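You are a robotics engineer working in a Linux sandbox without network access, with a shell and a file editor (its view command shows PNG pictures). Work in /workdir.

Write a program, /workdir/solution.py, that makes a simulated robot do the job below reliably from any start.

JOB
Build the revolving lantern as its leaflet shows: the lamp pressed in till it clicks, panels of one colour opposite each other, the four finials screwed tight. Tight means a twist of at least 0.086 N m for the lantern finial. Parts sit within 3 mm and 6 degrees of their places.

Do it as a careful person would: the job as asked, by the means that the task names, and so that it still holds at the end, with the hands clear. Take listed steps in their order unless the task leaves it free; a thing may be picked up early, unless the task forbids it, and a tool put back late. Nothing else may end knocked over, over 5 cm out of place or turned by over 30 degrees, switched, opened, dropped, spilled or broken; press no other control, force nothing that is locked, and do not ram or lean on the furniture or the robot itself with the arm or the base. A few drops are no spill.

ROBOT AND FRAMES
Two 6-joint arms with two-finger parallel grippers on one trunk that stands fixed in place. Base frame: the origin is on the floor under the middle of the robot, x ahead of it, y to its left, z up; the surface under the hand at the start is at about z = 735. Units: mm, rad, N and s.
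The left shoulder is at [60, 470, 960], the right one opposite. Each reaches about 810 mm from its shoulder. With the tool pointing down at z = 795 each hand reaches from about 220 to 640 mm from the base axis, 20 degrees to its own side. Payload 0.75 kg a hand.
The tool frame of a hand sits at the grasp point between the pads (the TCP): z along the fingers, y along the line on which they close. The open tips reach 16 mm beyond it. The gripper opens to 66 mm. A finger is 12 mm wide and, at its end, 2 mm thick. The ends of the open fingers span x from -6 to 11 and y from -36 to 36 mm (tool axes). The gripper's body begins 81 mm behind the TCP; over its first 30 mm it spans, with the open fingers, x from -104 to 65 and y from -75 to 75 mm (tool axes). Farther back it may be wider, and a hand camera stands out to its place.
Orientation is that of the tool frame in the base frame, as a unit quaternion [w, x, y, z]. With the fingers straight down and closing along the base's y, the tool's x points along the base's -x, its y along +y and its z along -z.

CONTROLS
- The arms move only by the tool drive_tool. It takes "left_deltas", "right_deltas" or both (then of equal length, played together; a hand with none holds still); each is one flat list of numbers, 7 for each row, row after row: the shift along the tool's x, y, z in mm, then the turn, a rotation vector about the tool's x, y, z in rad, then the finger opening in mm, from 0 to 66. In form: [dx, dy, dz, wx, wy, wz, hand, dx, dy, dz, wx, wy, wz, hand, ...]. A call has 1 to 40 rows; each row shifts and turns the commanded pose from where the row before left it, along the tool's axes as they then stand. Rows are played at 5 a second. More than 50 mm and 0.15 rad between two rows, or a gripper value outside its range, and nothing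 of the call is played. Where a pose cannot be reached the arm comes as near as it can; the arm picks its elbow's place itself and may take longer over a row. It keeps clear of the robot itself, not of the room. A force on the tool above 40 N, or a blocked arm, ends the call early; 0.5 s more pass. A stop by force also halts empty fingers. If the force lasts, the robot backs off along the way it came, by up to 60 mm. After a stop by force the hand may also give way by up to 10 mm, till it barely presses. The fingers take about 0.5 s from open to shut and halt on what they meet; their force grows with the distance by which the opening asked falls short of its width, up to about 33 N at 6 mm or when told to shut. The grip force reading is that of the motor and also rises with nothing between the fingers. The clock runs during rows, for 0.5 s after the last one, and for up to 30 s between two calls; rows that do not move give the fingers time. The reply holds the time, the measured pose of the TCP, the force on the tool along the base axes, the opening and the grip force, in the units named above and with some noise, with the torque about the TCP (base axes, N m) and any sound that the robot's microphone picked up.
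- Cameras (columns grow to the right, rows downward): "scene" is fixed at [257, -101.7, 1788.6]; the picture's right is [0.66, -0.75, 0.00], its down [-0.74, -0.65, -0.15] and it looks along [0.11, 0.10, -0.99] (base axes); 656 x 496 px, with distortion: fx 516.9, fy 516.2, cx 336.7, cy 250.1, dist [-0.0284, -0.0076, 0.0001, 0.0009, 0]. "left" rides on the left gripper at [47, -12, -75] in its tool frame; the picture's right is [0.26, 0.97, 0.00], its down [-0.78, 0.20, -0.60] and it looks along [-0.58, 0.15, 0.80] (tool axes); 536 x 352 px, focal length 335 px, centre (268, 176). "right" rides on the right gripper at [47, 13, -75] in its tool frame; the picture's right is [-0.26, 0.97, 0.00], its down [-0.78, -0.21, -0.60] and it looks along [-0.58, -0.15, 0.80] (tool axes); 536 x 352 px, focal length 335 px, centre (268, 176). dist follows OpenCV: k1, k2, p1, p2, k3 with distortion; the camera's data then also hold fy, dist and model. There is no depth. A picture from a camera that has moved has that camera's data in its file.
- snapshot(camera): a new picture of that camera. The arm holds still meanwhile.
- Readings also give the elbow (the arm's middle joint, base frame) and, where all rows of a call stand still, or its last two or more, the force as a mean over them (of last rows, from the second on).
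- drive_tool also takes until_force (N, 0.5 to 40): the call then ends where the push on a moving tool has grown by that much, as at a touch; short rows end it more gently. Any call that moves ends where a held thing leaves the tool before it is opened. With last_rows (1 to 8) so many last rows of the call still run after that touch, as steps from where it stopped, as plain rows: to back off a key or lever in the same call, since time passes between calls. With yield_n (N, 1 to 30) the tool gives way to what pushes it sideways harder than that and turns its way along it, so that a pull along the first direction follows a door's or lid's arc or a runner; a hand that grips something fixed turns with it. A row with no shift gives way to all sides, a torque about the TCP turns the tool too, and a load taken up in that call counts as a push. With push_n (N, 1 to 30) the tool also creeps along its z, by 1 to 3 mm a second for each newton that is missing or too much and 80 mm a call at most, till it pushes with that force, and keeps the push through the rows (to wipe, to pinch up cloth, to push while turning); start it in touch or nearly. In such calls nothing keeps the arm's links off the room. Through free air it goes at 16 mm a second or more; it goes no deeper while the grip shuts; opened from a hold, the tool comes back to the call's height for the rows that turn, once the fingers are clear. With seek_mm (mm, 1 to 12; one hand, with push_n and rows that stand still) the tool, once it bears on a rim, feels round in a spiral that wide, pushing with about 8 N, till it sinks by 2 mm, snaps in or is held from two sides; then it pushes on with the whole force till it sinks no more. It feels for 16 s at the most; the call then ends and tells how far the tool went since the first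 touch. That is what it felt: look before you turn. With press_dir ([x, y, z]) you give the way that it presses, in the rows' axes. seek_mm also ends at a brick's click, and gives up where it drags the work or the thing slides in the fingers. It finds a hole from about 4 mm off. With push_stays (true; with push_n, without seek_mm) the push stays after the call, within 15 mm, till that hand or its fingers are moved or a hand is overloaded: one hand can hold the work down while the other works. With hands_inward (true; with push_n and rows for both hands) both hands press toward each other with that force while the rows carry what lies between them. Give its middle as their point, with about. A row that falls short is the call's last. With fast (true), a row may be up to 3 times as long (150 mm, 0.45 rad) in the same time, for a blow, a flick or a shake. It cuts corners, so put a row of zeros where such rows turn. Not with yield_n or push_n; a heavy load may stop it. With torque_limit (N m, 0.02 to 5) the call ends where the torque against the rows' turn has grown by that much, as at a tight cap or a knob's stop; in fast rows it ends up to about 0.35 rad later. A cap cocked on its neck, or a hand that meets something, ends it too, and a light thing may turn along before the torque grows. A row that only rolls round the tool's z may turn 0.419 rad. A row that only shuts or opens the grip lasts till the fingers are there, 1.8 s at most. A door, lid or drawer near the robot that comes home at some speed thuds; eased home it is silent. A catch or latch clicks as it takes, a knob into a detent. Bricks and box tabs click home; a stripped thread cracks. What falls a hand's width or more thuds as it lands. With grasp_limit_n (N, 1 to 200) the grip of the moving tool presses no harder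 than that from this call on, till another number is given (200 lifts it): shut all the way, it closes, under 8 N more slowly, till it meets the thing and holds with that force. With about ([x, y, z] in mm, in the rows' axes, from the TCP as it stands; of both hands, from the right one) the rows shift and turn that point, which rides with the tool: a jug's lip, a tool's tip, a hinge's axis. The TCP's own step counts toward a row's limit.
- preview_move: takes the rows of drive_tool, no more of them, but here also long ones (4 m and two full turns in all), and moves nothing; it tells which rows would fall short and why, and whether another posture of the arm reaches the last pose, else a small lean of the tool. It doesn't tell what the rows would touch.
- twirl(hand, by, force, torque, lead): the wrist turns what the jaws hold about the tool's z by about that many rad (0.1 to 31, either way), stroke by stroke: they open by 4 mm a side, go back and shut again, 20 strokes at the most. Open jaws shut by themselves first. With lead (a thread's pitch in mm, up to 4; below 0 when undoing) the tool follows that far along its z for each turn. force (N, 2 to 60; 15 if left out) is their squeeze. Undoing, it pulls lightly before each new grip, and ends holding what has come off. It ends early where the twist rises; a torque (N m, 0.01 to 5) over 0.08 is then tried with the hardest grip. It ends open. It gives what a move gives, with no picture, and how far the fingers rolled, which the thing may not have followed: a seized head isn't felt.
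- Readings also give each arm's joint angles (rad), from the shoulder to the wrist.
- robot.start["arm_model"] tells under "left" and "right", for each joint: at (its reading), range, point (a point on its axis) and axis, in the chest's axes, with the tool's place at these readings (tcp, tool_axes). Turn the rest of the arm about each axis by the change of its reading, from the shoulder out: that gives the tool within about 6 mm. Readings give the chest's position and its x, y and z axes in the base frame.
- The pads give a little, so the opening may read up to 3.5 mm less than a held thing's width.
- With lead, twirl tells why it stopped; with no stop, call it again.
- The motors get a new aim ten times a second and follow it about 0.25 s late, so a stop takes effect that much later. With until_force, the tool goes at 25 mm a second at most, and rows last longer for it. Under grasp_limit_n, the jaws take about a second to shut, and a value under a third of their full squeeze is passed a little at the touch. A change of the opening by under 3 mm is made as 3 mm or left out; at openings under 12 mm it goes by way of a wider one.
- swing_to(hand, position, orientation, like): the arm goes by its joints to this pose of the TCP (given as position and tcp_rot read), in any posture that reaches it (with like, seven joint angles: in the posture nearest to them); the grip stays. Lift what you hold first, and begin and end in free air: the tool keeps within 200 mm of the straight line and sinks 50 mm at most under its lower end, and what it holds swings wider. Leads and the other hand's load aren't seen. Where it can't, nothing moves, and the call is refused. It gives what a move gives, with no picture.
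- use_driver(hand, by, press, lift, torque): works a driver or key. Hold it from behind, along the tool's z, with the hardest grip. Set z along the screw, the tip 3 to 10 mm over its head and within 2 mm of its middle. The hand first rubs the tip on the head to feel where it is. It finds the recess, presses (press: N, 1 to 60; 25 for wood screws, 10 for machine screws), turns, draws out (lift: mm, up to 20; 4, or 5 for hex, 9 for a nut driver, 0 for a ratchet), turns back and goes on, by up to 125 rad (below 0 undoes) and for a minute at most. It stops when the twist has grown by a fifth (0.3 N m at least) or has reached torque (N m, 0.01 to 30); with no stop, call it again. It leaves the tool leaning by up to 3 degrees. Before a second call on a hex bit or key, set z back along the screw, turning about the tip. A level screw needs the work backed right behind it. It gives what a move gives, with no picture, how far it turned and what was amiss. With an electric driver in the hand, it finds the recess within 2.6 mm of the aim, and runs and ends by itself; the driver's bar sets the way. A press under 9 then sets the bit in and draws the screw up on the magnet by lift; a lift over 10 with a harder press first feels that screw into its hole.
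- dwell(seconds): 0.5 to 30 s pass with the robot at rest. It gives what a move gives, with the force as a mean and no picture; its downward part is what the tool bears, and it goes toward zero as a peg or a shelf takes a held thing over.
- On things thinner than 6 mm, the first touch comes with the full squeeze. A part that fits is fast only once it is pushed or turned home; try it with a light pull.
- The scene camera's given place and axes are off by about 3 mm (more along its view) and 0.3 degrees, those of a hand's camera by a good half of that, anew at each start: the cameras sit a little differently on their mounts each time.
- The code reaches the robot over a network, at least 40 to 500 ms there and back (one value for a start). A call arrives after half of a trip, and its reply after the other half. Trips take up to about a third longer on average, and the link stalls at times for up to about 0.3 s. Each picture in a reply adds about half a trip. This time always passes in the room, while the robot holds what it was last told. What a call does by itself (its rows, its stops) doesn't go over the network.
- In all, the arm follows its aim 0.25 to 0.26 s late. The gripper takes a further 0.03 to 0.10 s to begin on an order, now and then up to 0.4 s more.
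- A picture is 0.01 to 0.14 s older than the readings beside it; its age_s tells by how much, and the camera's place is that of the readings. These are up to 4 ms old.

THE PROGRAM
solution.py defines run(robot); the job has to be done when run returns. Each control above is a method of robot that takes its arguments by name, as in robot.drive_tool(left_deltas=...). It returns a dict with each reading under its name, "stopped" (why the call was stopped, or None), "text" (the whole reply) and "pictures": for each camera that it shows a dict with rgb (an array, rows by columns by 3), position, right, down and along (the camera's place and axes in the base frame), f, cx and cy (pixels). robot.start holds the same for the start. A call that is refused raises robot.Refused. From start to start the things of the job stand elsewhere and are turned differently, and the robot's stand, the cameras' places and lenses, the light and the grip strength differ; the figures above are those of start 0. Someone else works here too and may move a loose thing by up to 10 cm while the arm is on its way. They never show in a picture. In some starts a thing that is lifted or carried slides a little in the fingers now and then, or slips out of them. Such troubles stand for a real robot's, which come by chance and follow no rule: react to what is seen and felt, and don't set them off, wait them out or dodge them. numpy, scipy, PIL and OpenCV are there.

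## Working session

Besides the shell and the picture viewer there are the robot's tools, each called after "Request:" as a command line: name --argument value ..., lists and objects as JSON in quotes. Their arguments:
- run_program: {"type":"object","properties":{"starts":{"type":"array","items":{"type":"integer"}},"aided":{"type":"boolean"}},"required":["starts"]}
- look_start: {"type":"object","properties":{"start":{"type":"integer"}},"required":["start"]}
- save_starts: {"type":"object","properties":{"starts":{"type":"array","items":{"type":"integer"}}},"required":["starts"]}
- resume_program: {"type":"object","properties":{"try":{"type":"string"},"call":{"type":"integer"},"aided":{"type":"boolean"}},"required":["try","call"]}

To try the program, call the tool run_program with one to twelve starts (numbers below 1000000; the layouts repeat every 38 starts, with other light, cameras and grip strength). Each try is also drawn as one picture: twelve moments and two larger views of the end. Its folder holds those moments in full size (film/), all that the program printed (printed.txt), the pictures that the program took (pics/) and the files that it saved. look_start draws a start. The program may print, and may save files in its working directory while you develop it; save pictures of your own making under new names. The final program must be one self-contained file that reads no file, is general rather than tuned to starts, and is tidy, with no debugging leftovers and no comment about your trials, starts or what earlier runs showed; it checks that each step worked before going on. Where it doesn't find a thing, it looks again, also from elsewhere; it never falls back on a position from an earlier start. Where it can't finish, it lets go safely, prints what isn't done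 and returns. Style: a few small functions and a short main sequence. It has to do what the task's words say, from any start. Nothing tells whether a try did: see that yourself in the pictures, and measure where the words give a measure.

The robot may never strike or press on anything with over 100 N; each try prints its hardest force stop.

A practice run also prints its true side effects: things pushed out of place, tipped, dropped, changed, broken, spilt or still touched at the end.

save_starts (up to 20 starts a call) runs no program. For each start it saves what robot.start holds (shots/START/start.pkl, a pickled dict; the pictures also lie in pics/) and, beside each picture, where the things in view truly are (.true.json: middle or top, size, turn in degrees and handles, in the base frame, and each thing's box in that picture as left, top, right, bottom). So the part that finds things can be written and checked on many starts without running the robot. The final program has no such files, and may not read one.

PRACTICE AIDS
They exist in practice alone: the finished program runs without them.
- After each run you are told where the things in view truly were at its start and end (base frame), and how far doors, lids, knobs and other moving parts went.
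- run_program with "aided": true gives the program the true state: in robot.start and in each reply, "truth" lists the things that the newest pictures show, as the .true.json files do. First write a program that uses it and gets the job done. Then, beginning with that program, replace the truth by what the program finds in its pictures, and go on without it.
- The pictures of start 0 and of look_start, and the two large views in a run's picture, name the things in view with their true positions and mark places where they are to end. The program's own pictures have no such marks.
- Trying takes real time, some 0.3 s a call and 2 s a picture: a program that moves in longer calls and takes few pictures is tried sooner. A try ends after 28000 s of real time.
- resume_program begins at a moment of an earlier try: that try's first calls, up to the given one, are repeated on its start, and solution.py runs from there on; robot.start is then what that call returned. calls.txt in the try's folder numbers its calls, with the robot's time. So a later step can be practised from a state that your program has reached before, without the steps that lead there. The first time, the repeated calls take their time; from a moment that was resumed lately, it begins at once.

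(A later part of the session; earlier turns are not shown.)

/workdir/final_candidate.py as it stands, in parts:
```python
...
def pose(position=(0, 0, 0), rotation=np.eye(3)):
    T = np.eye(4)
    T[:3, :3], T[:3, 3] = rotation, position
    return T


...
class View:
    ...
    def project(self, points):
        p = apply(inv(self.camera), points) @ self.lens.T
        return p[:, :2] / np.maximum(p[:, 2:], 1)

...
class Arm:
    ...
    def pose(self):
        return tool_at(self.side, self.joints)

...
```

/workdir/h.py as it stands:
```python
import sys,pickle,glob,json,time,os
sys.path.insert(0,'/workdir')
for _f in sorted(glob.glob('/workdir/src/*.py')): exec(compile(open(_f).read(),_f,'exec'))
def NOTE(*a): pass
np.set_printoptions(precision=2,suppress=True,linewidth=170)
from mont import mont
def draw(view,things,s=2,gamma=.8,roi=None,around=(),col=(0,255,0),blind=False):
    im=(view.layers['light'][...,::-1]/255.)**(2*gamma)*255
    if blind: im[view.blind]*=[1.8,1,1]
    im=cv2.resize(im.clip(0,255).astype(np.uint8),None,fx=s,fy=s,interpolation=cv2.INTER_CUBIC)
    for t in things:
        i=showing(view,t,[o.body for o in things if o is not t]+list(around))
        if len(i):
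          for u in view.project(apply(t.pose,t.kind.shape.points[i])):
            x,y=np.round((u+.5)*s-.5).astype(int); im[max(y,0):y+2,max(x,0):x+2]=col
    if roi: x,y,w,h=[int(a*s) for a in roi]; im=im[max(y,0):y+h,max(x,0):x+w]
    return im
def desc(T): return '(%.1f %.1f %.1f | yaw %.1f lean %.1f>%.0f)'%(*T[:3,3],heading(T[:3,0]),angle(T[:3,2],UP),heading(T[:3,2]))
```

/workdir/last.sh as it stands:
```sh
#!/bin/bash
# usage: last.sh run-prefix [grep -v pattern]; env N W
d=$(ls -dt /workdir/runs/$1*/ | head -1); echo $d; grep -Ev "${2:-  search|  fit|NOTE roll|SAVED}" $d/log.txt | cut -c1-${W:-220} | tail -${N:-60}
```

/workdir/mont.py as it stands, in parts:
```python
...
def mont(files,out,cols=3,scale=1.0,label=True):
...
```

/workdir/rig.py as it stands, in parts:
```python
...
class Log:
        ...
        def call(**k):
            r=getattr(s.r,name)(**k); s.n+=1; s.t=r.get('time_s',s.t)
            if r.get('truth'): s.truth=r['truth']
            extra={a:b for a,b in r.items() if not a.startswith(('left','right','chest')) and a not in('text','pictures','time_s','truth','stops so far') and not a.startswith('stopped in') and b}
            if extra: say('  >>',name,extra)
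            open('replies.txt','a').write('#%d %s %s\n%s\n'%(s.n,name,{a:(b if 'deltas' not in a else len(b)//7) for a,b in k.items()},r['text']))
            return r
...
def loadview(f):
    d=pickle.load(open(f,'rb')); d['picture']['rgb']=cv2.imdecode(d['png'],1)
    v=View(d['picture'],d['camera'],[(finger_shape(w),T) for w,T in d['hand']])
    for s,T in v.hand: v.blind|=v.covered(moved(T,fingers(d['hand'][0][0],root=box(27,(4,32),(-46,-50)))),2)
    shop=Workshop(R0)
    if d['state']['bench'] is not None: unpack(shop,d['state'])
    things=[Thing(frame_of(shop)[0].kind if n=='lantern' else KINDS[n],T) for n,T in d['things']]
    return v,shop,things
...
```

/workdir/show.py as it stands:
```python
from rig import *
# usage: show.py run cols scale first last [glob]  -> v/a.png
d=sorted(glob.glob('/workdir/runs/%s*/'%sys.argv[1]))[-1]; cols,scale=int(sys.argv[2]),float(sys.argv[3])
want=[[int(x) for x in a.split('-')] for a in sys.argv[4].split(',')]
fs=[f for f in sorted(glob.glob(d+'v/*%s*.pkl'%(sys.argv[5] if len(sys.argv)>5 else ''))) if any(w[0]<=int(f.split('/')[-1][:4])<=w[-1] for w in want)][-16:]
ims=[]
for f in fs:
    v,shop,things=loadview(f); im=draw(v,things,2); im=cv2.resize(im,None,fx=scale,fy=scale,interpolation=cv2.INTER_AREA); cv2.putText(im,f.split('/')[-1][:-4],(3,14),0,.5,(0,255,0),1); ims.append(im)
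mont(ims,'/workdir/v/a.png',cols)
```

```bash
cd /workdir; ls runs | tail; N=70 ./last.sh 027_start0
```

```text
022_start3
023_start3
024_start3
025_start3
026_start0
026_start1
027_start0
027_start1
027_start2
027_start3
/workdir/runs/027_start0/
[405 776s] NOTE seated [ 0.7   0.39 -0.06  0.23  0.26  0.03] [0.3, -1.0, 10.1]
[409 781s] NOTE left post 0.77 [-0.07 -0.28 -0.27 -0.17 -0.44 -0.12] [-1.5, -0.3, -2.5]
[409 781s] === STEP 7 set in a post cpu 74
[409 781s] > plan_passing  post[314. 105. 816.] ..
[409 781s] < plan_passing G(left [313.6 110.5 814.1] tilt68 w16) cpu0
[409 781s] > pick  post[314. 105. 816.] G(left [313.6 110.5 814.1] tilt68 w16)
[416 792s] < pick None cpu0
[422 814s] NOTE grip post 0.75 [ 1.68 -0.16 -1.28 -0.62 -1.39  0.92] [-1.2  1.5  1.9] [-4.8, -6.6, -3.7]
[431 827s] NOTE grip post 0.71 [-0.63  0.67  2.8   0.08 -0.62 -0.5 ] [ 1.6  0.6 -2.8] [1.0, 0.9, 2.5]
[433 829s] NOTE grip post 0.7 [-0.19 -0.04  0.27  0.05  0.18 -0.29] [-0.1 -0.1 -0.3] [1.2, -0.2, 2.8]
[434 831s] NOTE peck [0 0] [ 0.21 -0.36 -0.24  0.02  0.12  0.03] [-0.2, -0.7, 2.8]
[436 832s] NOTE grip post 0.72 [-0.4  -0.06  0.37  0.25  0.83  0.64] [-1.1 -0.5 -0.4] [-1.5, -2.0, 14.2]
[436 832s] NOTE seated [ 0.97  0.8   0.48 -0.26  0.6  -0.79] [-1.5, -2.0, 14.2]
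[440 837s] NOTE left post 0.78 [-1.6   0.    7.64 -0.73 -0.84 -0.81] [0.0, -0.2, -3.2]
[440 837s] === STEP 8 set in a post cpu 76
[440 837s] > plan_passing  post[315.  55. 816.] ..
[440 837s] < plan_passing G(left [315.1  60.8 813.4] tilt75 w16) cpu0
[440 837s] > pick  post[315.  55. 816.] G(left [315.1  60.8 813.4] tilt75 w16)
[446 851s] < pick None cpu0
[450 865s] NOTE grip post 0.69 [-2.22  0.63  0.44  1.15  1.03  1.08] [0.7 1.  1.9] [-5.0, -6.3, -4.0]
[458 880s] NOTE grip post 0.66 [ 0.51  0.58  1.63 -0.36 -0.32  0.38] [-1.2 -0.  -1.6] [-0.2, 0.5, 2.9]
[460 882s] NOTE grip post 0.69 [-1.04 -0.36  1.05  0.72 -0.61 -0.27] [ 1.5  2.1 -1.1] [1.1, 2.2, 2.3]
[461 884s] NOTE peck [0 0] [ 1.97  1.67  7.1   0.69 -0.89  0.26] [-2.6, -1.7, 12.2]
[465 889s] NOTE grip post 0.65 [ 0.65  0.16 -1.   -0.23 -0.5  -0.18] [-0.6  0.2  1. ] [-1.0, -1.2, -4.1]
[466 892s] NOTE peck [0 0] [ 0.19 -0.29  0.34 -0.06  0.08  0.03] [1.8, -0.3, 1.8]
[468 893s] NOTE grip post 0.7 [-0.1  -0.12 -0.04 -0.32  0.34 -0.22] [-0.4 -0.5  0. ] [0.2, -0.6, 10.4]
[468 893s] NOTE seated [ 0.28  0.93  0.45 -0.52  0.35  0.07] [0.2, -0.6, 10.4]
[472 898s] NOTE left post 0.77 [-0.21 -1.25  7.8   0.97 -1.16 -0.54] [-1.6, 0.0, -3.5]
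[472 898s] === STEP 9 slide in a panel cpu 79
[472 898s] > plan_passing  panel[415. 148. 795.] ..
[472 898s] < plan_passing G(left [413.8 187.8 801.2] tilt68 w3) cpu0
[472 898s] > pick  panel[415. 148. 795.] G(left [413.8 187.8 801.2] tilt68 w3)
[480 913s] < pick None cpu0
[484 920s] NOTE grip panel 0.82 [-0.21 -2.54 -1.74 -0.18  0.28  0.2 ] [ 2.9 -0.   0.6] [-3.2, -5.3, -1.6]
[493 936s] NOTE grip panel 0.86 [-0.   -0.23  0.13 -0.12 -0.81  0.09] [ 1.4  0.  -0.1] [6.0, 4.7, 1.3]
[497 941s] NOTE grip panel 0.86 [-0.01 -0.05  0.54 -0.07 -0.76 -0.18] [ 1.3  0.1 -0.5] [0.0, 1.9, 2.9]
[498 944s] NOTE peck [0 0] [-1.07 -0.41  0.19  0.09 -0.1   0.01] [-0.2, 1.0, 2.5]
[500 948s] NOTE grip panel 0.83 [-0.02 -0.14  0.9  -0.05 -0.62 -0.14] [ 1.1 -0.  -0.9] [-4.0, -1.5, 8.9]
[500 948s] NOTE seated [-0.27 -0.13 -1.67  0.04 -1.25  0.69] [-4.0, -1.5, 8.9]
[504 952s] NOTE left panel 0.85 [-1.36 -0.79 -0.05  0.19  0.41  0.54] [-0.7, 0.5, -3.5]
[504 952s] === STEP 10 slide in a panel cpu 81
[504 952s] > plan_passing  panel[463. 150. 795.] ..
[504 952s] < plan_passing G(left [461.8 189.2 801.2] tilt68 w3) cpu0
[504 952s] > pick  panel[463. 150. 795.] G(left [461.8 189.2 801.2] tilt68 w3)
[509 965s] < pick None cpu0
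[513 972s] NOTE grip panel 0.8 [-0.37 -2.   -1.1  -0.22  0.27  0.11] [ 2.1 -0.2  0.3] [-5.9, -8.9, -4.3]
[523 989s] NOTE grip panel 0.9 [ 0.   -0.61 -0.64 -0.02 -0.47  0.09] [ 0.8 -0.6  0.6] [5.4, 6.4, 1.2]
[527 994s] NOTE grip panel 0.87 [-0.   -0.05  0.28  0.04 -0.47 -0.06] [ 0.8 -0.1 -0.3] [0.4, 1.2, 2.6]
[528 997s] NOTE peck [0 0] [ 1.45 -1.08  1.7  -0.08 -0.24 -0.08] [2.4, 3.2, 2.6]
[530 1001s] NOTE grip panel 0.9 [-0.    0.1  -0.28  0.5   0.01  0.24] [ 0.  -0.8  0.3] [-1.3, -0.9, 8.1]
[530 1001s] NOTE seated [ 0.01  0.6   0.56 -0.4   0.03  0.  ] [-1.3, -0.9, 8.1]
[534 1005s] NOTE left panel 0.81 [ 0.8  -1.43  0.23 -0.31 -0.4   0.05] [-0.5, 0.3, -3.8]
[534 1005s] === STEP 11 slide in a panel cpu 83
[534 1005s] > plan_passing  panel[511. 151. 795.] ..
[534 1005s] < plan_passing G(left [509.7 190.7 801.2] tilt68 w3) cpu0
[534 1005s] > pick  panel[511. 151. 795.] G(left [509.7 190.7 801.2] tilt68 w3)
[542 1021s] < pick None cpu0
[548 1041s] NOTE grip panel 0.81 [-3.26  0.8  -1.8   0.36 -4.44  0.29] [-7.3  1.8 -5.2] [-7.5, -6.8, -4.5]
[560 1062s] NOTE grip panel 0.88 [ 0.03 -0.45  2.72 -0.04  0.97 -0.21] [ 0.4 -1.8 -2.7] [4.8, 4.1, 1.1]
[563 1064s] NOTE grip panel 0.87 [ 0.1  -0.45  2.61 -0.32 -1.41  0.35] [-0.1  2.6 -2.4] [2.2, 2.3, 5.8]
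[564 1068s] NOTE peck [0 0] [ 1.35 -2.41  2.03  0.28 -0.18 -0.22] [-2.9, -5.5, 5.1]
[566 1072s] NOTE grip panel 0.32 [-0.35  0.47  8.    0.17 -0.8   0.78] [ 0.3  1.6 -7.9] [-2.5, -3.4, 30.4]
[566 1072s] NOTE TROUBLE the lantern isn't where it was [-2.5, -3.4, 30.4]
[570 1076s] NOTE grip panel 0.39 [ 0.39 -1.23 -4.44  3.    0.14  0.45] [ 7.2 -0.2  4.6] [-0.2, -0.9, -3.6]
[570 1076s] NOTE TROUBLE the lantern isn't where it was [-0.2, -0.9, -3.6]
[573 1079s] NOTE grip panel 0.39 [-0.02  1.5   1.05  1.31  0.95 -0.95] [ 0.7 -1.7 -1. ] [-3.7, -3.4, -3.0]
[573 1079s] NOTE TROUBLE the lantern isn't where it was [-3.7, -3.4, -3.0]
[578 1084s] NOTE grip panel 0.45 [-0.26  1.28  4.82  0.85 -0.08 -0.01] [-0.   0.1 -4.7] [-0.7, 1.4, 2.5]
[578 1084s] NOTE TROUBLE the lantern isn't where it was [-0.7, 1.4, 2.5]
[579 1088s] FAILED slide in a panel
```

View /workdir/runs/027_start0/film.png

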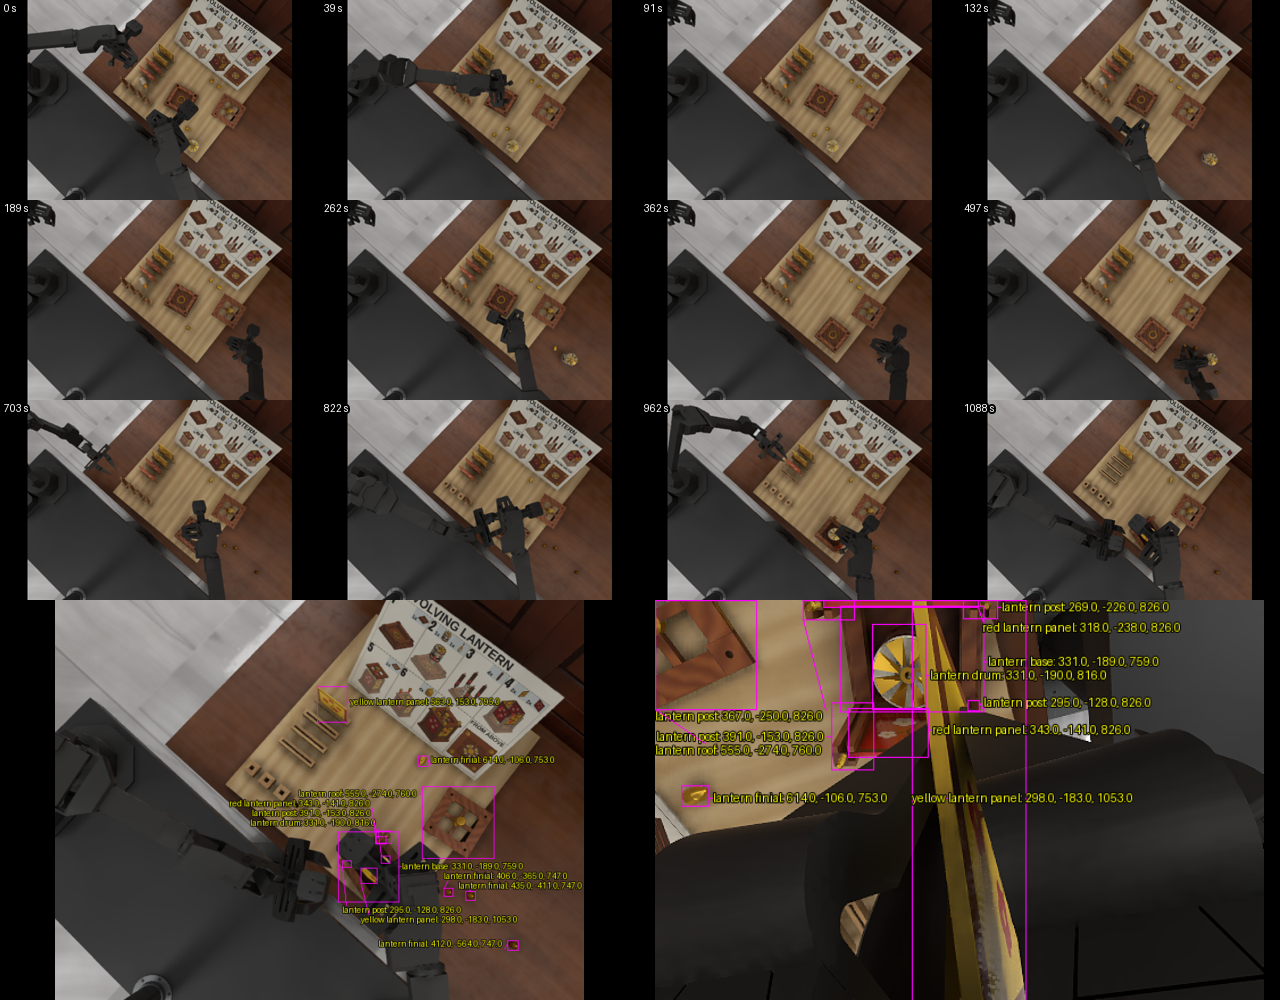

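```bash
cd /workdir; ls -l --time-style=full-iso runs/027_start*/state_1.pkl runs/027_start*/log.txt; grep -n "" runs/027_start0/log.txt | awk -F'[][ ]' '$2>=542' | cut -c1-230 | head -60; python show.py 027_start0 3 .55 560-567
```

```text
-rw-r--r-- 1 agent agent 41046 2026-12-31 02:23:00.798403380 +0000 runs/027_start0/log.txt
-rw-r--r-- 1 agent agent  4138 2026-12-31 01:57:12.473436145 +0000 runs/027_start0/state_1.pkl
-rw-r--r-- 1 agent agent 47576 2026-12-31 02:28:10.255665193 +0000 runs/027_start1/log.txt
-rw-r--r-- 1 agent agent  4138 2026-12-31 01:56:59.967122139 +0000 runs/027_start1/state_1.pkl
-rw-r--r-- 1 agent agent 41209 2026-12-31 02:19:27.948146560 +0000 runs/027_start2/log.txt
-rw-r--r-- 1 agent agent  4138 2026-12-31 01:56:42.843732682 +0000 runs/027_start2/state_1.pkl
-rw-r--r-- 1 agent agent 35382 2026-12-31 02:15:32.855615209 +0000 runs/027_start3/log.txt
-rw-r--r-- 1 agent agent  4138 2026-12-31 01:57:07.655131688 +0000 runs/027_start3/state_1.pkl
438:[542 1021s] < pick None cpu0
439:[548 1041s]   fit v548 panel 0.81 (389.3 -129.0 895.0 | yaw 164.4 lean 4.7>-22) d[-3.5  0.4 -5.4]
440:[548 1041s] NOTE grip panel 0.81 [-3.26  0.8  -1.8   0.36 -4.44  0.29] [-7.3  1.8 -5.2] [-7.5, -6.8, -4.5]
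441:[560 1062s]   fit v560 panel 0.88 (295.2 -213.4 906.2 | yaw -88.5 lean 1.2>72) d[ 0.4 -0.9 -2.7]
442:[560 1062s] NOTE grip panel 0.88 [ 0.03 -0.45  2.72 -0.04  0.97 -0.21] [ 0.4 -1.8 -2.7] [4.8, 4.1, 1.1]
443:[560 1062s]   fit v[560, 559] panel 0.90 (295.1 -210.1 907.9 | yaw -88.7 lean 2.0>83) d[-4.1  0.2 -1.7]; lantern 0.81 (343.0 -211.9 743.9 | yaw 1.1 lean 0.2>-79) d[-0.6 -0.8 -0. ]
444:[563 1064s]   fit v563 panel 0.87 (294.5 -208.1 887.3 | yaw -89.4 lean 2.4>-90) d[ 0.2  1.3 -2.5]
445:[563 1064s] NOTE grip panel 0.87 [ 0.1  -0.45  2.61 -0.32 -1.41  0.35] [-0.1  2.6 -2.4] [2.2, 2.3, 5.8]
446:[563 1064s]   fit v[563, 562] panel 0.88 (294.2 -199.6 890.6 | yaw -88.9 lean 6.0>-91) d[-5.3  0.3 -2.8]; lantern 0.64 (343.3 -209.9 743.6 | yaw 0.9 lean 0.1>124) d[ 0.2  2.1 -0.3]
447:[564 1068s] NOTE peck [0 0] [ 1.35 -2.41  2.03  0.28 -0.18 -0.22] [-2.9, -5.5, 5.1]
448:[566 1072s]   fit v566 panel 0.32 (304.3 -199.4 782.5 | yaw -89.4 lean 3.5>-135) d[ 0.1  0.9 -7.9]
449:[566 1072s] NOTE grip panel 0.32 [-0.35  0.47  8.    0.17 -0.8   0.78] [ 0.3  1.6 -7.9] [-2.5, -3.4, 30.4]
450:[566 1072s]   fit v[566] panel 0.37 (304.3 -198.9 782.6 | yaw -89.5 lean 3.7>-133) d[-0.2 -0.1 -0.1]; lantern 0.21 (346.7 -207.6 743.6 | yaw 0.6 lean 0.2>118) d[3.4 2.4 0. ]
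451:[566 1072s] NOTE TROUBLE the lantern isn't where it was [-2.5, -3.4, 30.4]
452:[570 1076s]   fit v570 panel 0.39 (299.2 -210.0 912.1 | yaw -89.3 lean 3.0>178) d[ 4.5 -0.1  4.5]
453:[570 1076s] NOTE grip panel 0.39 [ 0.39 -1.23 -4.44  3.    0.14  0.45] [ 7.2 -0.2  4.6] [-0.2, -0.9, -3.6]
454:[570 1076s]   fit v[570, 569] panel 0.24 (297.5 -214.7 911.8 | yaw -89.7 lean 3.1>133) d[2.8 0.9 0.6]; lantern 0.28 (339.4 -212.2 743.7 | yaw 1.2 lean 0.1>-27) d[-3.9 -2.3  0.1]
455:[570 1076s] NOTE TROUBLE the lantern isn't where it was [-0.2, -0.9, -3.6]
456:[573 1079s]   fit v573 panel 0.39 (293.5 -210.4 907.3 | yaw -88.0 lean 1.5>151) d[-0.4 -0.9 -1. ]
457:[573 1079s] NOTE grip panel 0.39 [-0.02  1.5   1.05  1.31  0.95 -0.95] [ 0.7 -1.7 -1. ] [-3.7, -3.4, -3.0]
458:[573 1079s]   fit v[573, 572] panel 0.32 (294.8 -214.2 908.6 | yaw -87.8 lean 3.7>116) d[ 1.6 -0.9 -1.2]; lantern 0.27 (344.9 -211.8 743.5 | yaw -0.2 lean 0.1>-75) d[ 1.7 -2.  -0.1]
459:[573 1079s] NOTE TROUBLE the lantern isn't where it was [-3.7, -3.4, -3.0]
460:[578 1084s]   fit v578 panel 0.45 (294.6 -209.3 905.4 | yaw -89.1 lean 0.9>162) d[-0.8  0.  -4.7]
461:[578 1084s] NOTE grip panel 0.45 [-0.26  1.28  4.82  0.85 -0.08 -0.01] [-0.   0.1 -4.7] [-0.7, 1.4, 2.5]
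462:[578 1084s]   fit v[578, 577] panel 0.25 (292.0 -210.5 907.2 | yaw -88.8 lean 0.7>98) d[ 0.8  2.  -1.5]; lantern 0.30 (338.0 -208.5 743.7 | yaw 0.7 lean 0.1>158) d[-5.3  1.5  0.1]
463:[578 1084s] NOTE TROUBLE the lantern isn't where it was [-0.7, 1.4, 2.5]
464:[579 1088s] FAILED slide in a panel
```

View /workdir/v/a.png

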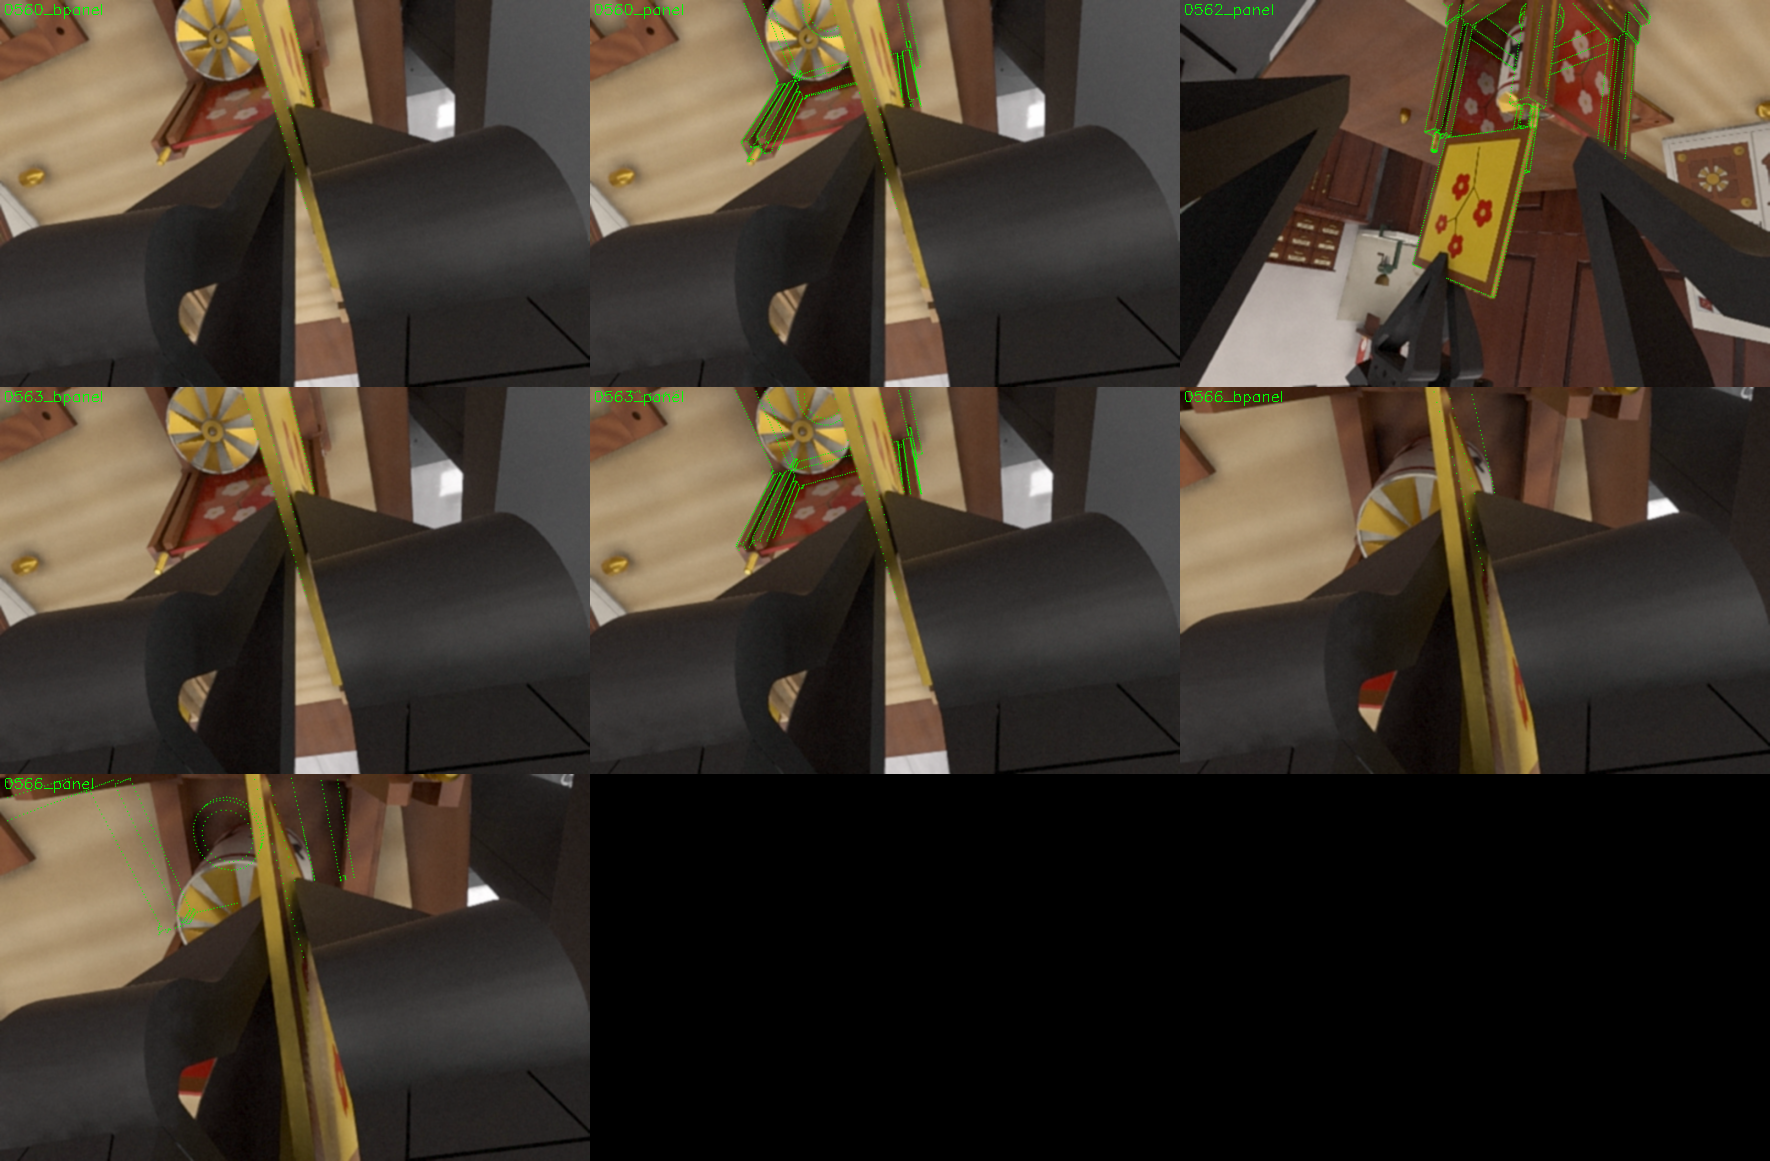

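```bash
cd /workdir; grep -n "STEP 11" -A40 runs/027_start3/log.txt | cut -c1-250; grep -h "NOTE peck\|NOTE seated\|STEP" runs/027_start[12]/log.txt | cut -c1-150
```

```text
371:[447 714s] === STEP 11 slide in a panel cpu 59
372-[447 714s] > plan_passing  panel[551. 139. 795.] ..
373-[447 714s] < plan_passing G(left [550.3 178.5 801.2] tilt68 w3) cpu0
374-[447 714s] > pick  panel[551. 139. 795.] G(left [550.3 178.5 801.2] tilt68 w3)
375-[449 720s]   fit v449 panel 0.89 (553.8 137.8 744.0 | yaw 91.5 lean 2.4>174) d[ 0.6 -0.9  0. ]
376-[452 724s] < pick None cpu0
377-[457 736s]   fit v457 panel 0.93 (327.9 -59.2 899.2 | yaw 74.8 lean 0.4>55) d[-0.2  3.3 -2.2]
378-[457 736s] NOTE grip panel 0.93 [-3.48  1.14 -2.02  0.04  0.34 -0.14] [-0.4  3.  -2.2] [-5.8, -8.8, -3.9]
379-[467 755s]   fit v467 panel 0.90 (313.7 -216.3 910.3 | yaw -90.4 lean 0.7>97) d[ 0.6 -0.1  1.4]
380-[467 755s] NOTE grip panel 0.9 [-0.01 -0.7  -1.35 -0.06  0.18  0.21] [ 0.6 -0.3  1.4] [4.5, 4.9, 0.6]
381-[467 755s]   fit v[467, 466] panel 0.96 (313.5 -222.1 912.8 | yaw -90.4 lean 1.0>104) d[ 5.6  0.3 -2.5]; lantern 0.77 (364.2 -217.7 744.1 | yaw -0.1 lean 0.2>107) d[ 0.2 -2.5 -0. ]
382-[471 759s]   fit v471 panel 0.90 (311.9 -218.3 883.8 | yaw -89.9 lean 0.1>-19) d[ 0.   0.2 -0.1]
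383-[471 759s] NOTE grip panel 0.9 [ 0.   -0.01  0.08 -0.01 -0.27 -0.09] [ 0.   0.5 -0.1] [0.6, 0.9, 2.4]
384-[471 759s]   fit v[471, 470] panel 0.93 (311.9 -218.2 883.9 | yaw -89.9 lean 0.3>-72) d[ 0.1  0.  -0.2]; lantern 0.77 (364.1 -217.0 744.2 | yaw -0.1 lean 0.1>151) d[-0.1  0.7  0.1]
385-[472 761s] NOTE peck [0 0] [-0.69  2.5   4.47  0.42 -0.11  0.42] [-0.1, 2.0, 7.5]
386-[474 764s]   fit v474 panel 0.73 (327.4 -204.8 786.5 | yaw -93.4 lean 6.0>-143) d[ 1.9  1.5 -4.9]
387-[474 764s] NOTE grip panel 0.73 [-0.03  0.17  4.88  2.8  -1.77  2.76] [ 4.5  3.  -4.6] [-2.3, -2.4, 25.5]
388-[474 764s]   fit v[474] panel 0.75 (327.5 -205.0 786.4 | yaw -93.7 lean 6.0>-144) d[ 0.1 -0.   0.1]; lantern 0.26 (360.4 -218.4 744.2 | yaw 1.2 lean 0.1>146) d[-3.7 -1.3 -0. ]
389-[474 764s] NOTE TROUBLE the lantern isn't where it was [-2.3, -2.4, 25.5]
390-[479 769s]   fit v479 panel 0.76 (315.4 -215.4 909.9 | yaw -90.6 lean 0.5>-119) d[ 0.3  0.5 -0.5]
391-[479 769s] NOTE grip panel 0.76 [ 0.01 -0.14  0.47  0.22 -0.58  0.08] [ 0.5  1.  -0.5] [-0.7, 0.4, -3.5]
392-[479 769s]   fit v[479, 478] panel 0.40 (315.7 -214.9 910.2 | yaw -89.9 lean 0.8>-111) d[-0.1 -0.2 -0.3]; lantern 0.24 (359.0 -218.6 744.1 | yaw -2.0 lean 0.2>-175) d[-5.2 -1.6 -0.2]
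393-[479 769s] NOTE TROUBLE the lantern isn't where it was [-0.7, 0.4, -3.5]
394-[482 771s]   fit v482 panel 0.79 (314.3 -216.0 906.4 | yaw -90.1 lean 0.5>-100) d[ 0.3  0.4 -4.1]
395-[482 771s] NOTE grip panel 0.79 [-0.1  -0.6   3.97 -0.13 -0.55 -0.03] [ 0.1  0.9 -4.1] [-0.6, -1.6, -1.7]
396-[482 771s]   fit v[482, 481] panel 0.42 (313.9 -221.5 907.5 | yaw -90.7 lean 2.8>88) d[ 2.6  0.5 -0.9]; lantern 0.26 (359.5 -218.6 744.2 | yaw -0.9 lean 0.1>158) d[-4.6 -1.7 -0.1]
397-[482 771s] NOTE TROUBLE the lantern isn't where it was [-0.6, -1.6, -1.7]
398-[486 774s]   fit v486 panel 0.75 (315.0 -220.4 910.8 | yaw -90.3 lean 0.9>104) d[-0.1 -0.5 -0.2]
399-[486 774s] NOTE grip panel 0.75 [ 0.   -0.06  0.22 -0.2   0.53  0.24] [-0.3 -1.  -0.2] [1.1, -0.9, 2.0]
400-[486 774s]   fit v[486, 485] panel 0.38 (315.0 -222.0 911.0 | yaw -90.5 lean 2.0>95) d[ 0.5  0.1 -0.1]; lantern 0.27 (358.5 -221.0 744.1 | yaw -0.2 lean 0.1>-147) d[-5.6 -4.1 -0.1]
401-[486 774s] NOTE TROUBLE the lantern isn't where it was [1.1, -0.9, 2.0]
402-[486 774s] FAILED slide in a panel
[0 0s] === STEP 0 find the parts cpu 1
[31 71s] === STEP 1 set the base ready cpu 23
[114 200s] === STEP 2 lay out the parts cpu 30
[253 448s] === STEP 3 press in the lamp cpu 44
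[266 468s] NOTE peck [0 0] [ 1.15 -0.27 -0.57 -0.02 -0.07 -0.08] [-0.2, 0.9, 2.3]
[274 475s] === STEP 4 hang the drum cpu 46
[287 494s] NOTE peck [0 0] [-1.5  -1.32 -1.7  -0.08  0.37 -0.18] [-0.3, -1.1, 1.1]
[289 495s] NOTE seated [ 0.02  1.03 -2.87  0.33 -0.5   0.15] [0.4, -0.4, 3.1]
[293 499s] === STEP 5 set in a post cpu 48
[317 542s] NOTE peck [0 0] [-0.14 -0.77  0.89  0.04 -0.3   0.12] [-0.1, 0.8, 2.1]
[319 543s] NOTE seated [-0.51 -0.03  0.14 -0.04 -0.33 -0.03] [0.3, 0.8, 6.2]
[323 547s] === STEP 6 set in a post cpu 50
[348 585s] NOTE peck [0 0] [ 0.18 -0.49  0.08  0.04  0.04 -0.04] [0.8, 0.3, 2.9]
[350 586s] NOTE seated [ 0.16  0.67 -0.04 -0.13 -0.06 -0.22] [0.3, -1.3, 9.8]
[354 590s] === STEP 7 set in a post cpu 52
[375 626s] NOTE peck [0 0] [-0.26 -0.18 -0.48  0.02 -0.06 -0.07] [0.4, 0.4, 2.1]
[377 627s] NOTE seated [-0.46  0.35 -0.14  0.05  0.13 -0.41] [0.5, -1.3, 9.9]
[381 631s] === STEP 8 set in a post cpu 55
[403 668s] NOTE peck [0 0] [-0.18 -1.15  0.71 -0.15 -0.06 -0.37] [0.7, 0.5, 2.3]
[405 669s] NOTE seated [-0.21  0.09  0.11  0.02 -0.14 -0.37] [-0.8, -1.1, 7.6]
[409 672s] === STEP 9 slide in a panel cpu 57
[435 712s] NOTE peck [0 0] [-0.55 -0.03 -0.6  -0.11 -0.04  0.14] [0.0, 0.5, 2.2]
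[437 715s] NOTE seated [-0.52  0.22  0.9  -0.19 -2.2   0.49] [0.1, 0.4, 5.3]
[441 718s] === STEP 10 slide in a panel cpu 59
[468 759s] NOTE peck [0 0] [-0.3  -0.02 -0.64  0.2  -0.08 -0.  ] [0.3, 1.1, 1.8]
[470 762s] NOTE seated [ 0.24  2.34 -0.39 -0.8   0.11  0.1 ] [-0.6, 1.7, 8.1]
[474 766s] === STEP 11 slide in a panel cpu 61
[499 814s] NOTE peck [0 0] [ 0.37 -0.27 -0.98  0.03 -0.12  0.1 ] [-0.4, 1.1, 2.7]
[501 817s] NOTE seated [ 1.52  0.46  2.17 -1.11  0.47 -0.08] [-1.1, -1.8, 10.5]
[505 820s] === STEP 12 slide in a panel cpu 63
[529 860s] NOTE peck [0 0] [-0.32 -0.25 -0.31 -0.04 -0.36 -0.13] [1.0, 0.7, 2.6]
[531 864s] NOTE seated [2.56 3.83 0.97 0.07 0.91 0.94] [1.0, -1.6, 11.4]
[535 867s] === STEP 13 lay on the roof cpu 66
[553 900s] NOTE peck [0 0] [ 1.1  -0.37  0.84  0.07 -0.1  -0.05] [0.4, 0.0, 1.7]
[555 901s] NOTE seated [-0.12  1.63  0.11 -0.17  0.    0.01] [0.5, 0.7, 7.6]
[559 904s] === STEP 14 put a finial on cpu 68
[572 922s] NOTE peck [0 0] [ 1.54 -1.34  0.46 -0.06  0.04 -0.08] [-0.4, 0.4, 5.9]
[574 922s] NOTE seated [ 1.96  0.26 -3.47 -0.79 -1.59 -0.25] [5.9, 3.4, 4.2]
[574 922s] === STEP 15 screw a finial tight cpu 70
[0 0s] === STEP 0 find the parts cpu 1
[30 59s] === STEP 1 set the base ready cpu 26
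[147 257s] === STEP 2 lay out the parts cpu 36
[222 394s] === STEP 3 press in the lamp cpu 52
[236 415s] NOTE peck [0 0] [ 0.4   1.16 -0.17  0.09 -0.02  0.25] [-2.3, -0.9, 1.6]
[244 422s] === STEP 4 hang the drum cpu 54
[257 441s] NOTE peck [0 0] [-0.71 -0.06 -1.44  0.05  0.35 -0.09] [2.0, 1.1, 0.9]
[259 442s] NOTE seated [-0.28 -0.27 -3.09  0.19 -0.56 -0.48] [1.1, 0.9, 2.6]
[263 446s] === STEP 5 set in a post cpu 55
[287 480s] NOTE peck [0 0] [ 0.58  0.11 -0.29 -0.07 -0.25  0.09] [-0.2, 0.6, 2.8]
[289 481s] NOTE seated [-0.27 -0.27  0.79  0.04 -0.12 -0.16] [0.0, 1.4, 9.4]
[293 485s] === STEP 6 set in a post cpu 58
[314 514s] NOTE peck [0 0] [-0.2  -0.07  0.48  0.33 -0.17  0.07] [0.7, 1.0, 3.3]
[316 515s] NOTE seated [-0.12 -0.42  0.07  0.24 -0.05 -0.12] [-0.3, -0.2, 10.6]
[320 519s] === STEP 7 set in a post cpu 60
[346 564s] NOTE peck [0 0] [-0.3   0.41  0.37  0.05 -0.08 -0.22] [0.5, 0.1, 2.2]
[348 565s] NOTE seated [-0.5  -0.37  0.46  0.1  -0.12 -0.29] [-0.7, -0.4, 11.9]
[352 569s] === STEP 8 set in a post cpu 63
[372 605s] NOTE peck [0 0] [0.59 0.23 0.65 0.13 0.13 0.43] [-1.6, -1.0, 1.6]
[374 606s] NOTE seated [ 0.61 -0.61  0.16  0.17  0.25  0.11] [0.2, 1.0, 10.8]
[378 610s] === STEP 9 slide in a panel cpu 65
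[402 648s] NOTE peck [0 0] [-0.01  0.75 -0.43  0.04  0.06 -0.22] [1.3, 1.1, 2.0]
[404 651s] NOTE seated [ 0.22 -1.96 -0.94  0.27 -0.25  0.6 ] [-0.9, 1.8, 11.6]
[408 655s] === STEP 10 slide in a panel cpu 67
[432 693s] NOTE peck [0 0] [-0.95  0.12 -0.72 -0.21  0.05  0.04] [1.0, 1.2, 2.0]
[434 696s] NOTE seated [-0.74  0.07 -0.13 -0.37  0.81 -0.03] [-0.9, 0.6, 8.1]
[438 699s] === STEP 11 slide in a panel cpu 69
[463 747s] NOTE peck [0 0] [ 0.86 -1.21 -0.88 -0.06  0.21 -0.04] [1.1, 0.4, 2.1]
[465 750s] NOTE seated [ 1.19 -0.86  0.92  0.19  0.15 -0.07] [0.2, 0.1, 12.0]
[469 754s] === STEP 12 slide in a panel cpu 72
[495 797s] NOTE peck [0 0] [ 1.05 -0.64 -0.01 -0.12  0.23 -0.11] [1.5, -0.3, 2.7]
[497 800s] NOTE seated [ 2.72  1.3  -0.19 -0.41  0.81 -0.15] [2.0, 0.3, 9.7]
[501 804s] === STEP 13 lay on the roof cpu 74
[519 837s] NOTE peck [0 0] [ 0.64 -0.5  -0.47  0.08 -0.08 -0.1 ] [0.6, -0.5, 1.8]
[521 838s] NOTE seated [ 0.51 -0.96  0.51 -0.1   0.7  -0.29] [1.1, 0.2, 8.4]
[525 842s] === STEP 14 put a finial on cpu 77
[538 860s] NOTE peck [0 0] [ 0.74 -0.52  0.85  0.2  -0.02 -0.11] [5.8, 4.8, 1.1]
[540 861s] NOTE seated [ 2.27 -0.64 -3.32 -1.48  2.24 -0.41] [-1.3, -0.2, 3.5]
[540 861s] === STEP 15 screw a finial tight cpu 79
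```

```bash
cd /workdir; cat > show2.py <<'EOF'
from rig import *
# usage: show2.py cols zoom half run:call[:glob][:x,y,z world point to centre on] ... -> v/a.png crops around the first thing's origin
cols,zoom,half=int(sys.argv[1]),int(sys.argv[2]),int(sys.argv[3]); ims=[]
for a in sys.argv[4:]:
    p=a.split(':'); d=sorted(glob.glob('/workdir/runs/%s*/'%p[0]))[-1]
    f=sorted(glob.glob(d+'v/%04d_%s*.pkl'%(int(p[1]),p[2] if len(p)>2 else '')))[-1]
    v,shop,things=loadview(f); c=np.array(eval(p[3]),float) if len(p)>3 else things[0].pose[:3,3]
    u=v.project(c[None])[0]; x,y=np.clip(u-half,0,np.array(v.size)-2*half)
    for t in ([],things):
        im=draw(v,t,zoom,roi=(x,y,2*half,2*half)); cv2.putText(im,p[0][-6:]+' '+f.split('/')[-1][:-4],(3,14),0,.5,(0,255,0),1); ims.append(im)
mont(ims,'/workdir/v/a.png',cols)
EOF
python show2.py 4 3 75 027_start0:559:panel 027_start0:562:panel 027_start3:466:panel 027_start3:470:panel 027_start1:498:panel 027_start2:462:panel
```

```text
(no output)
```

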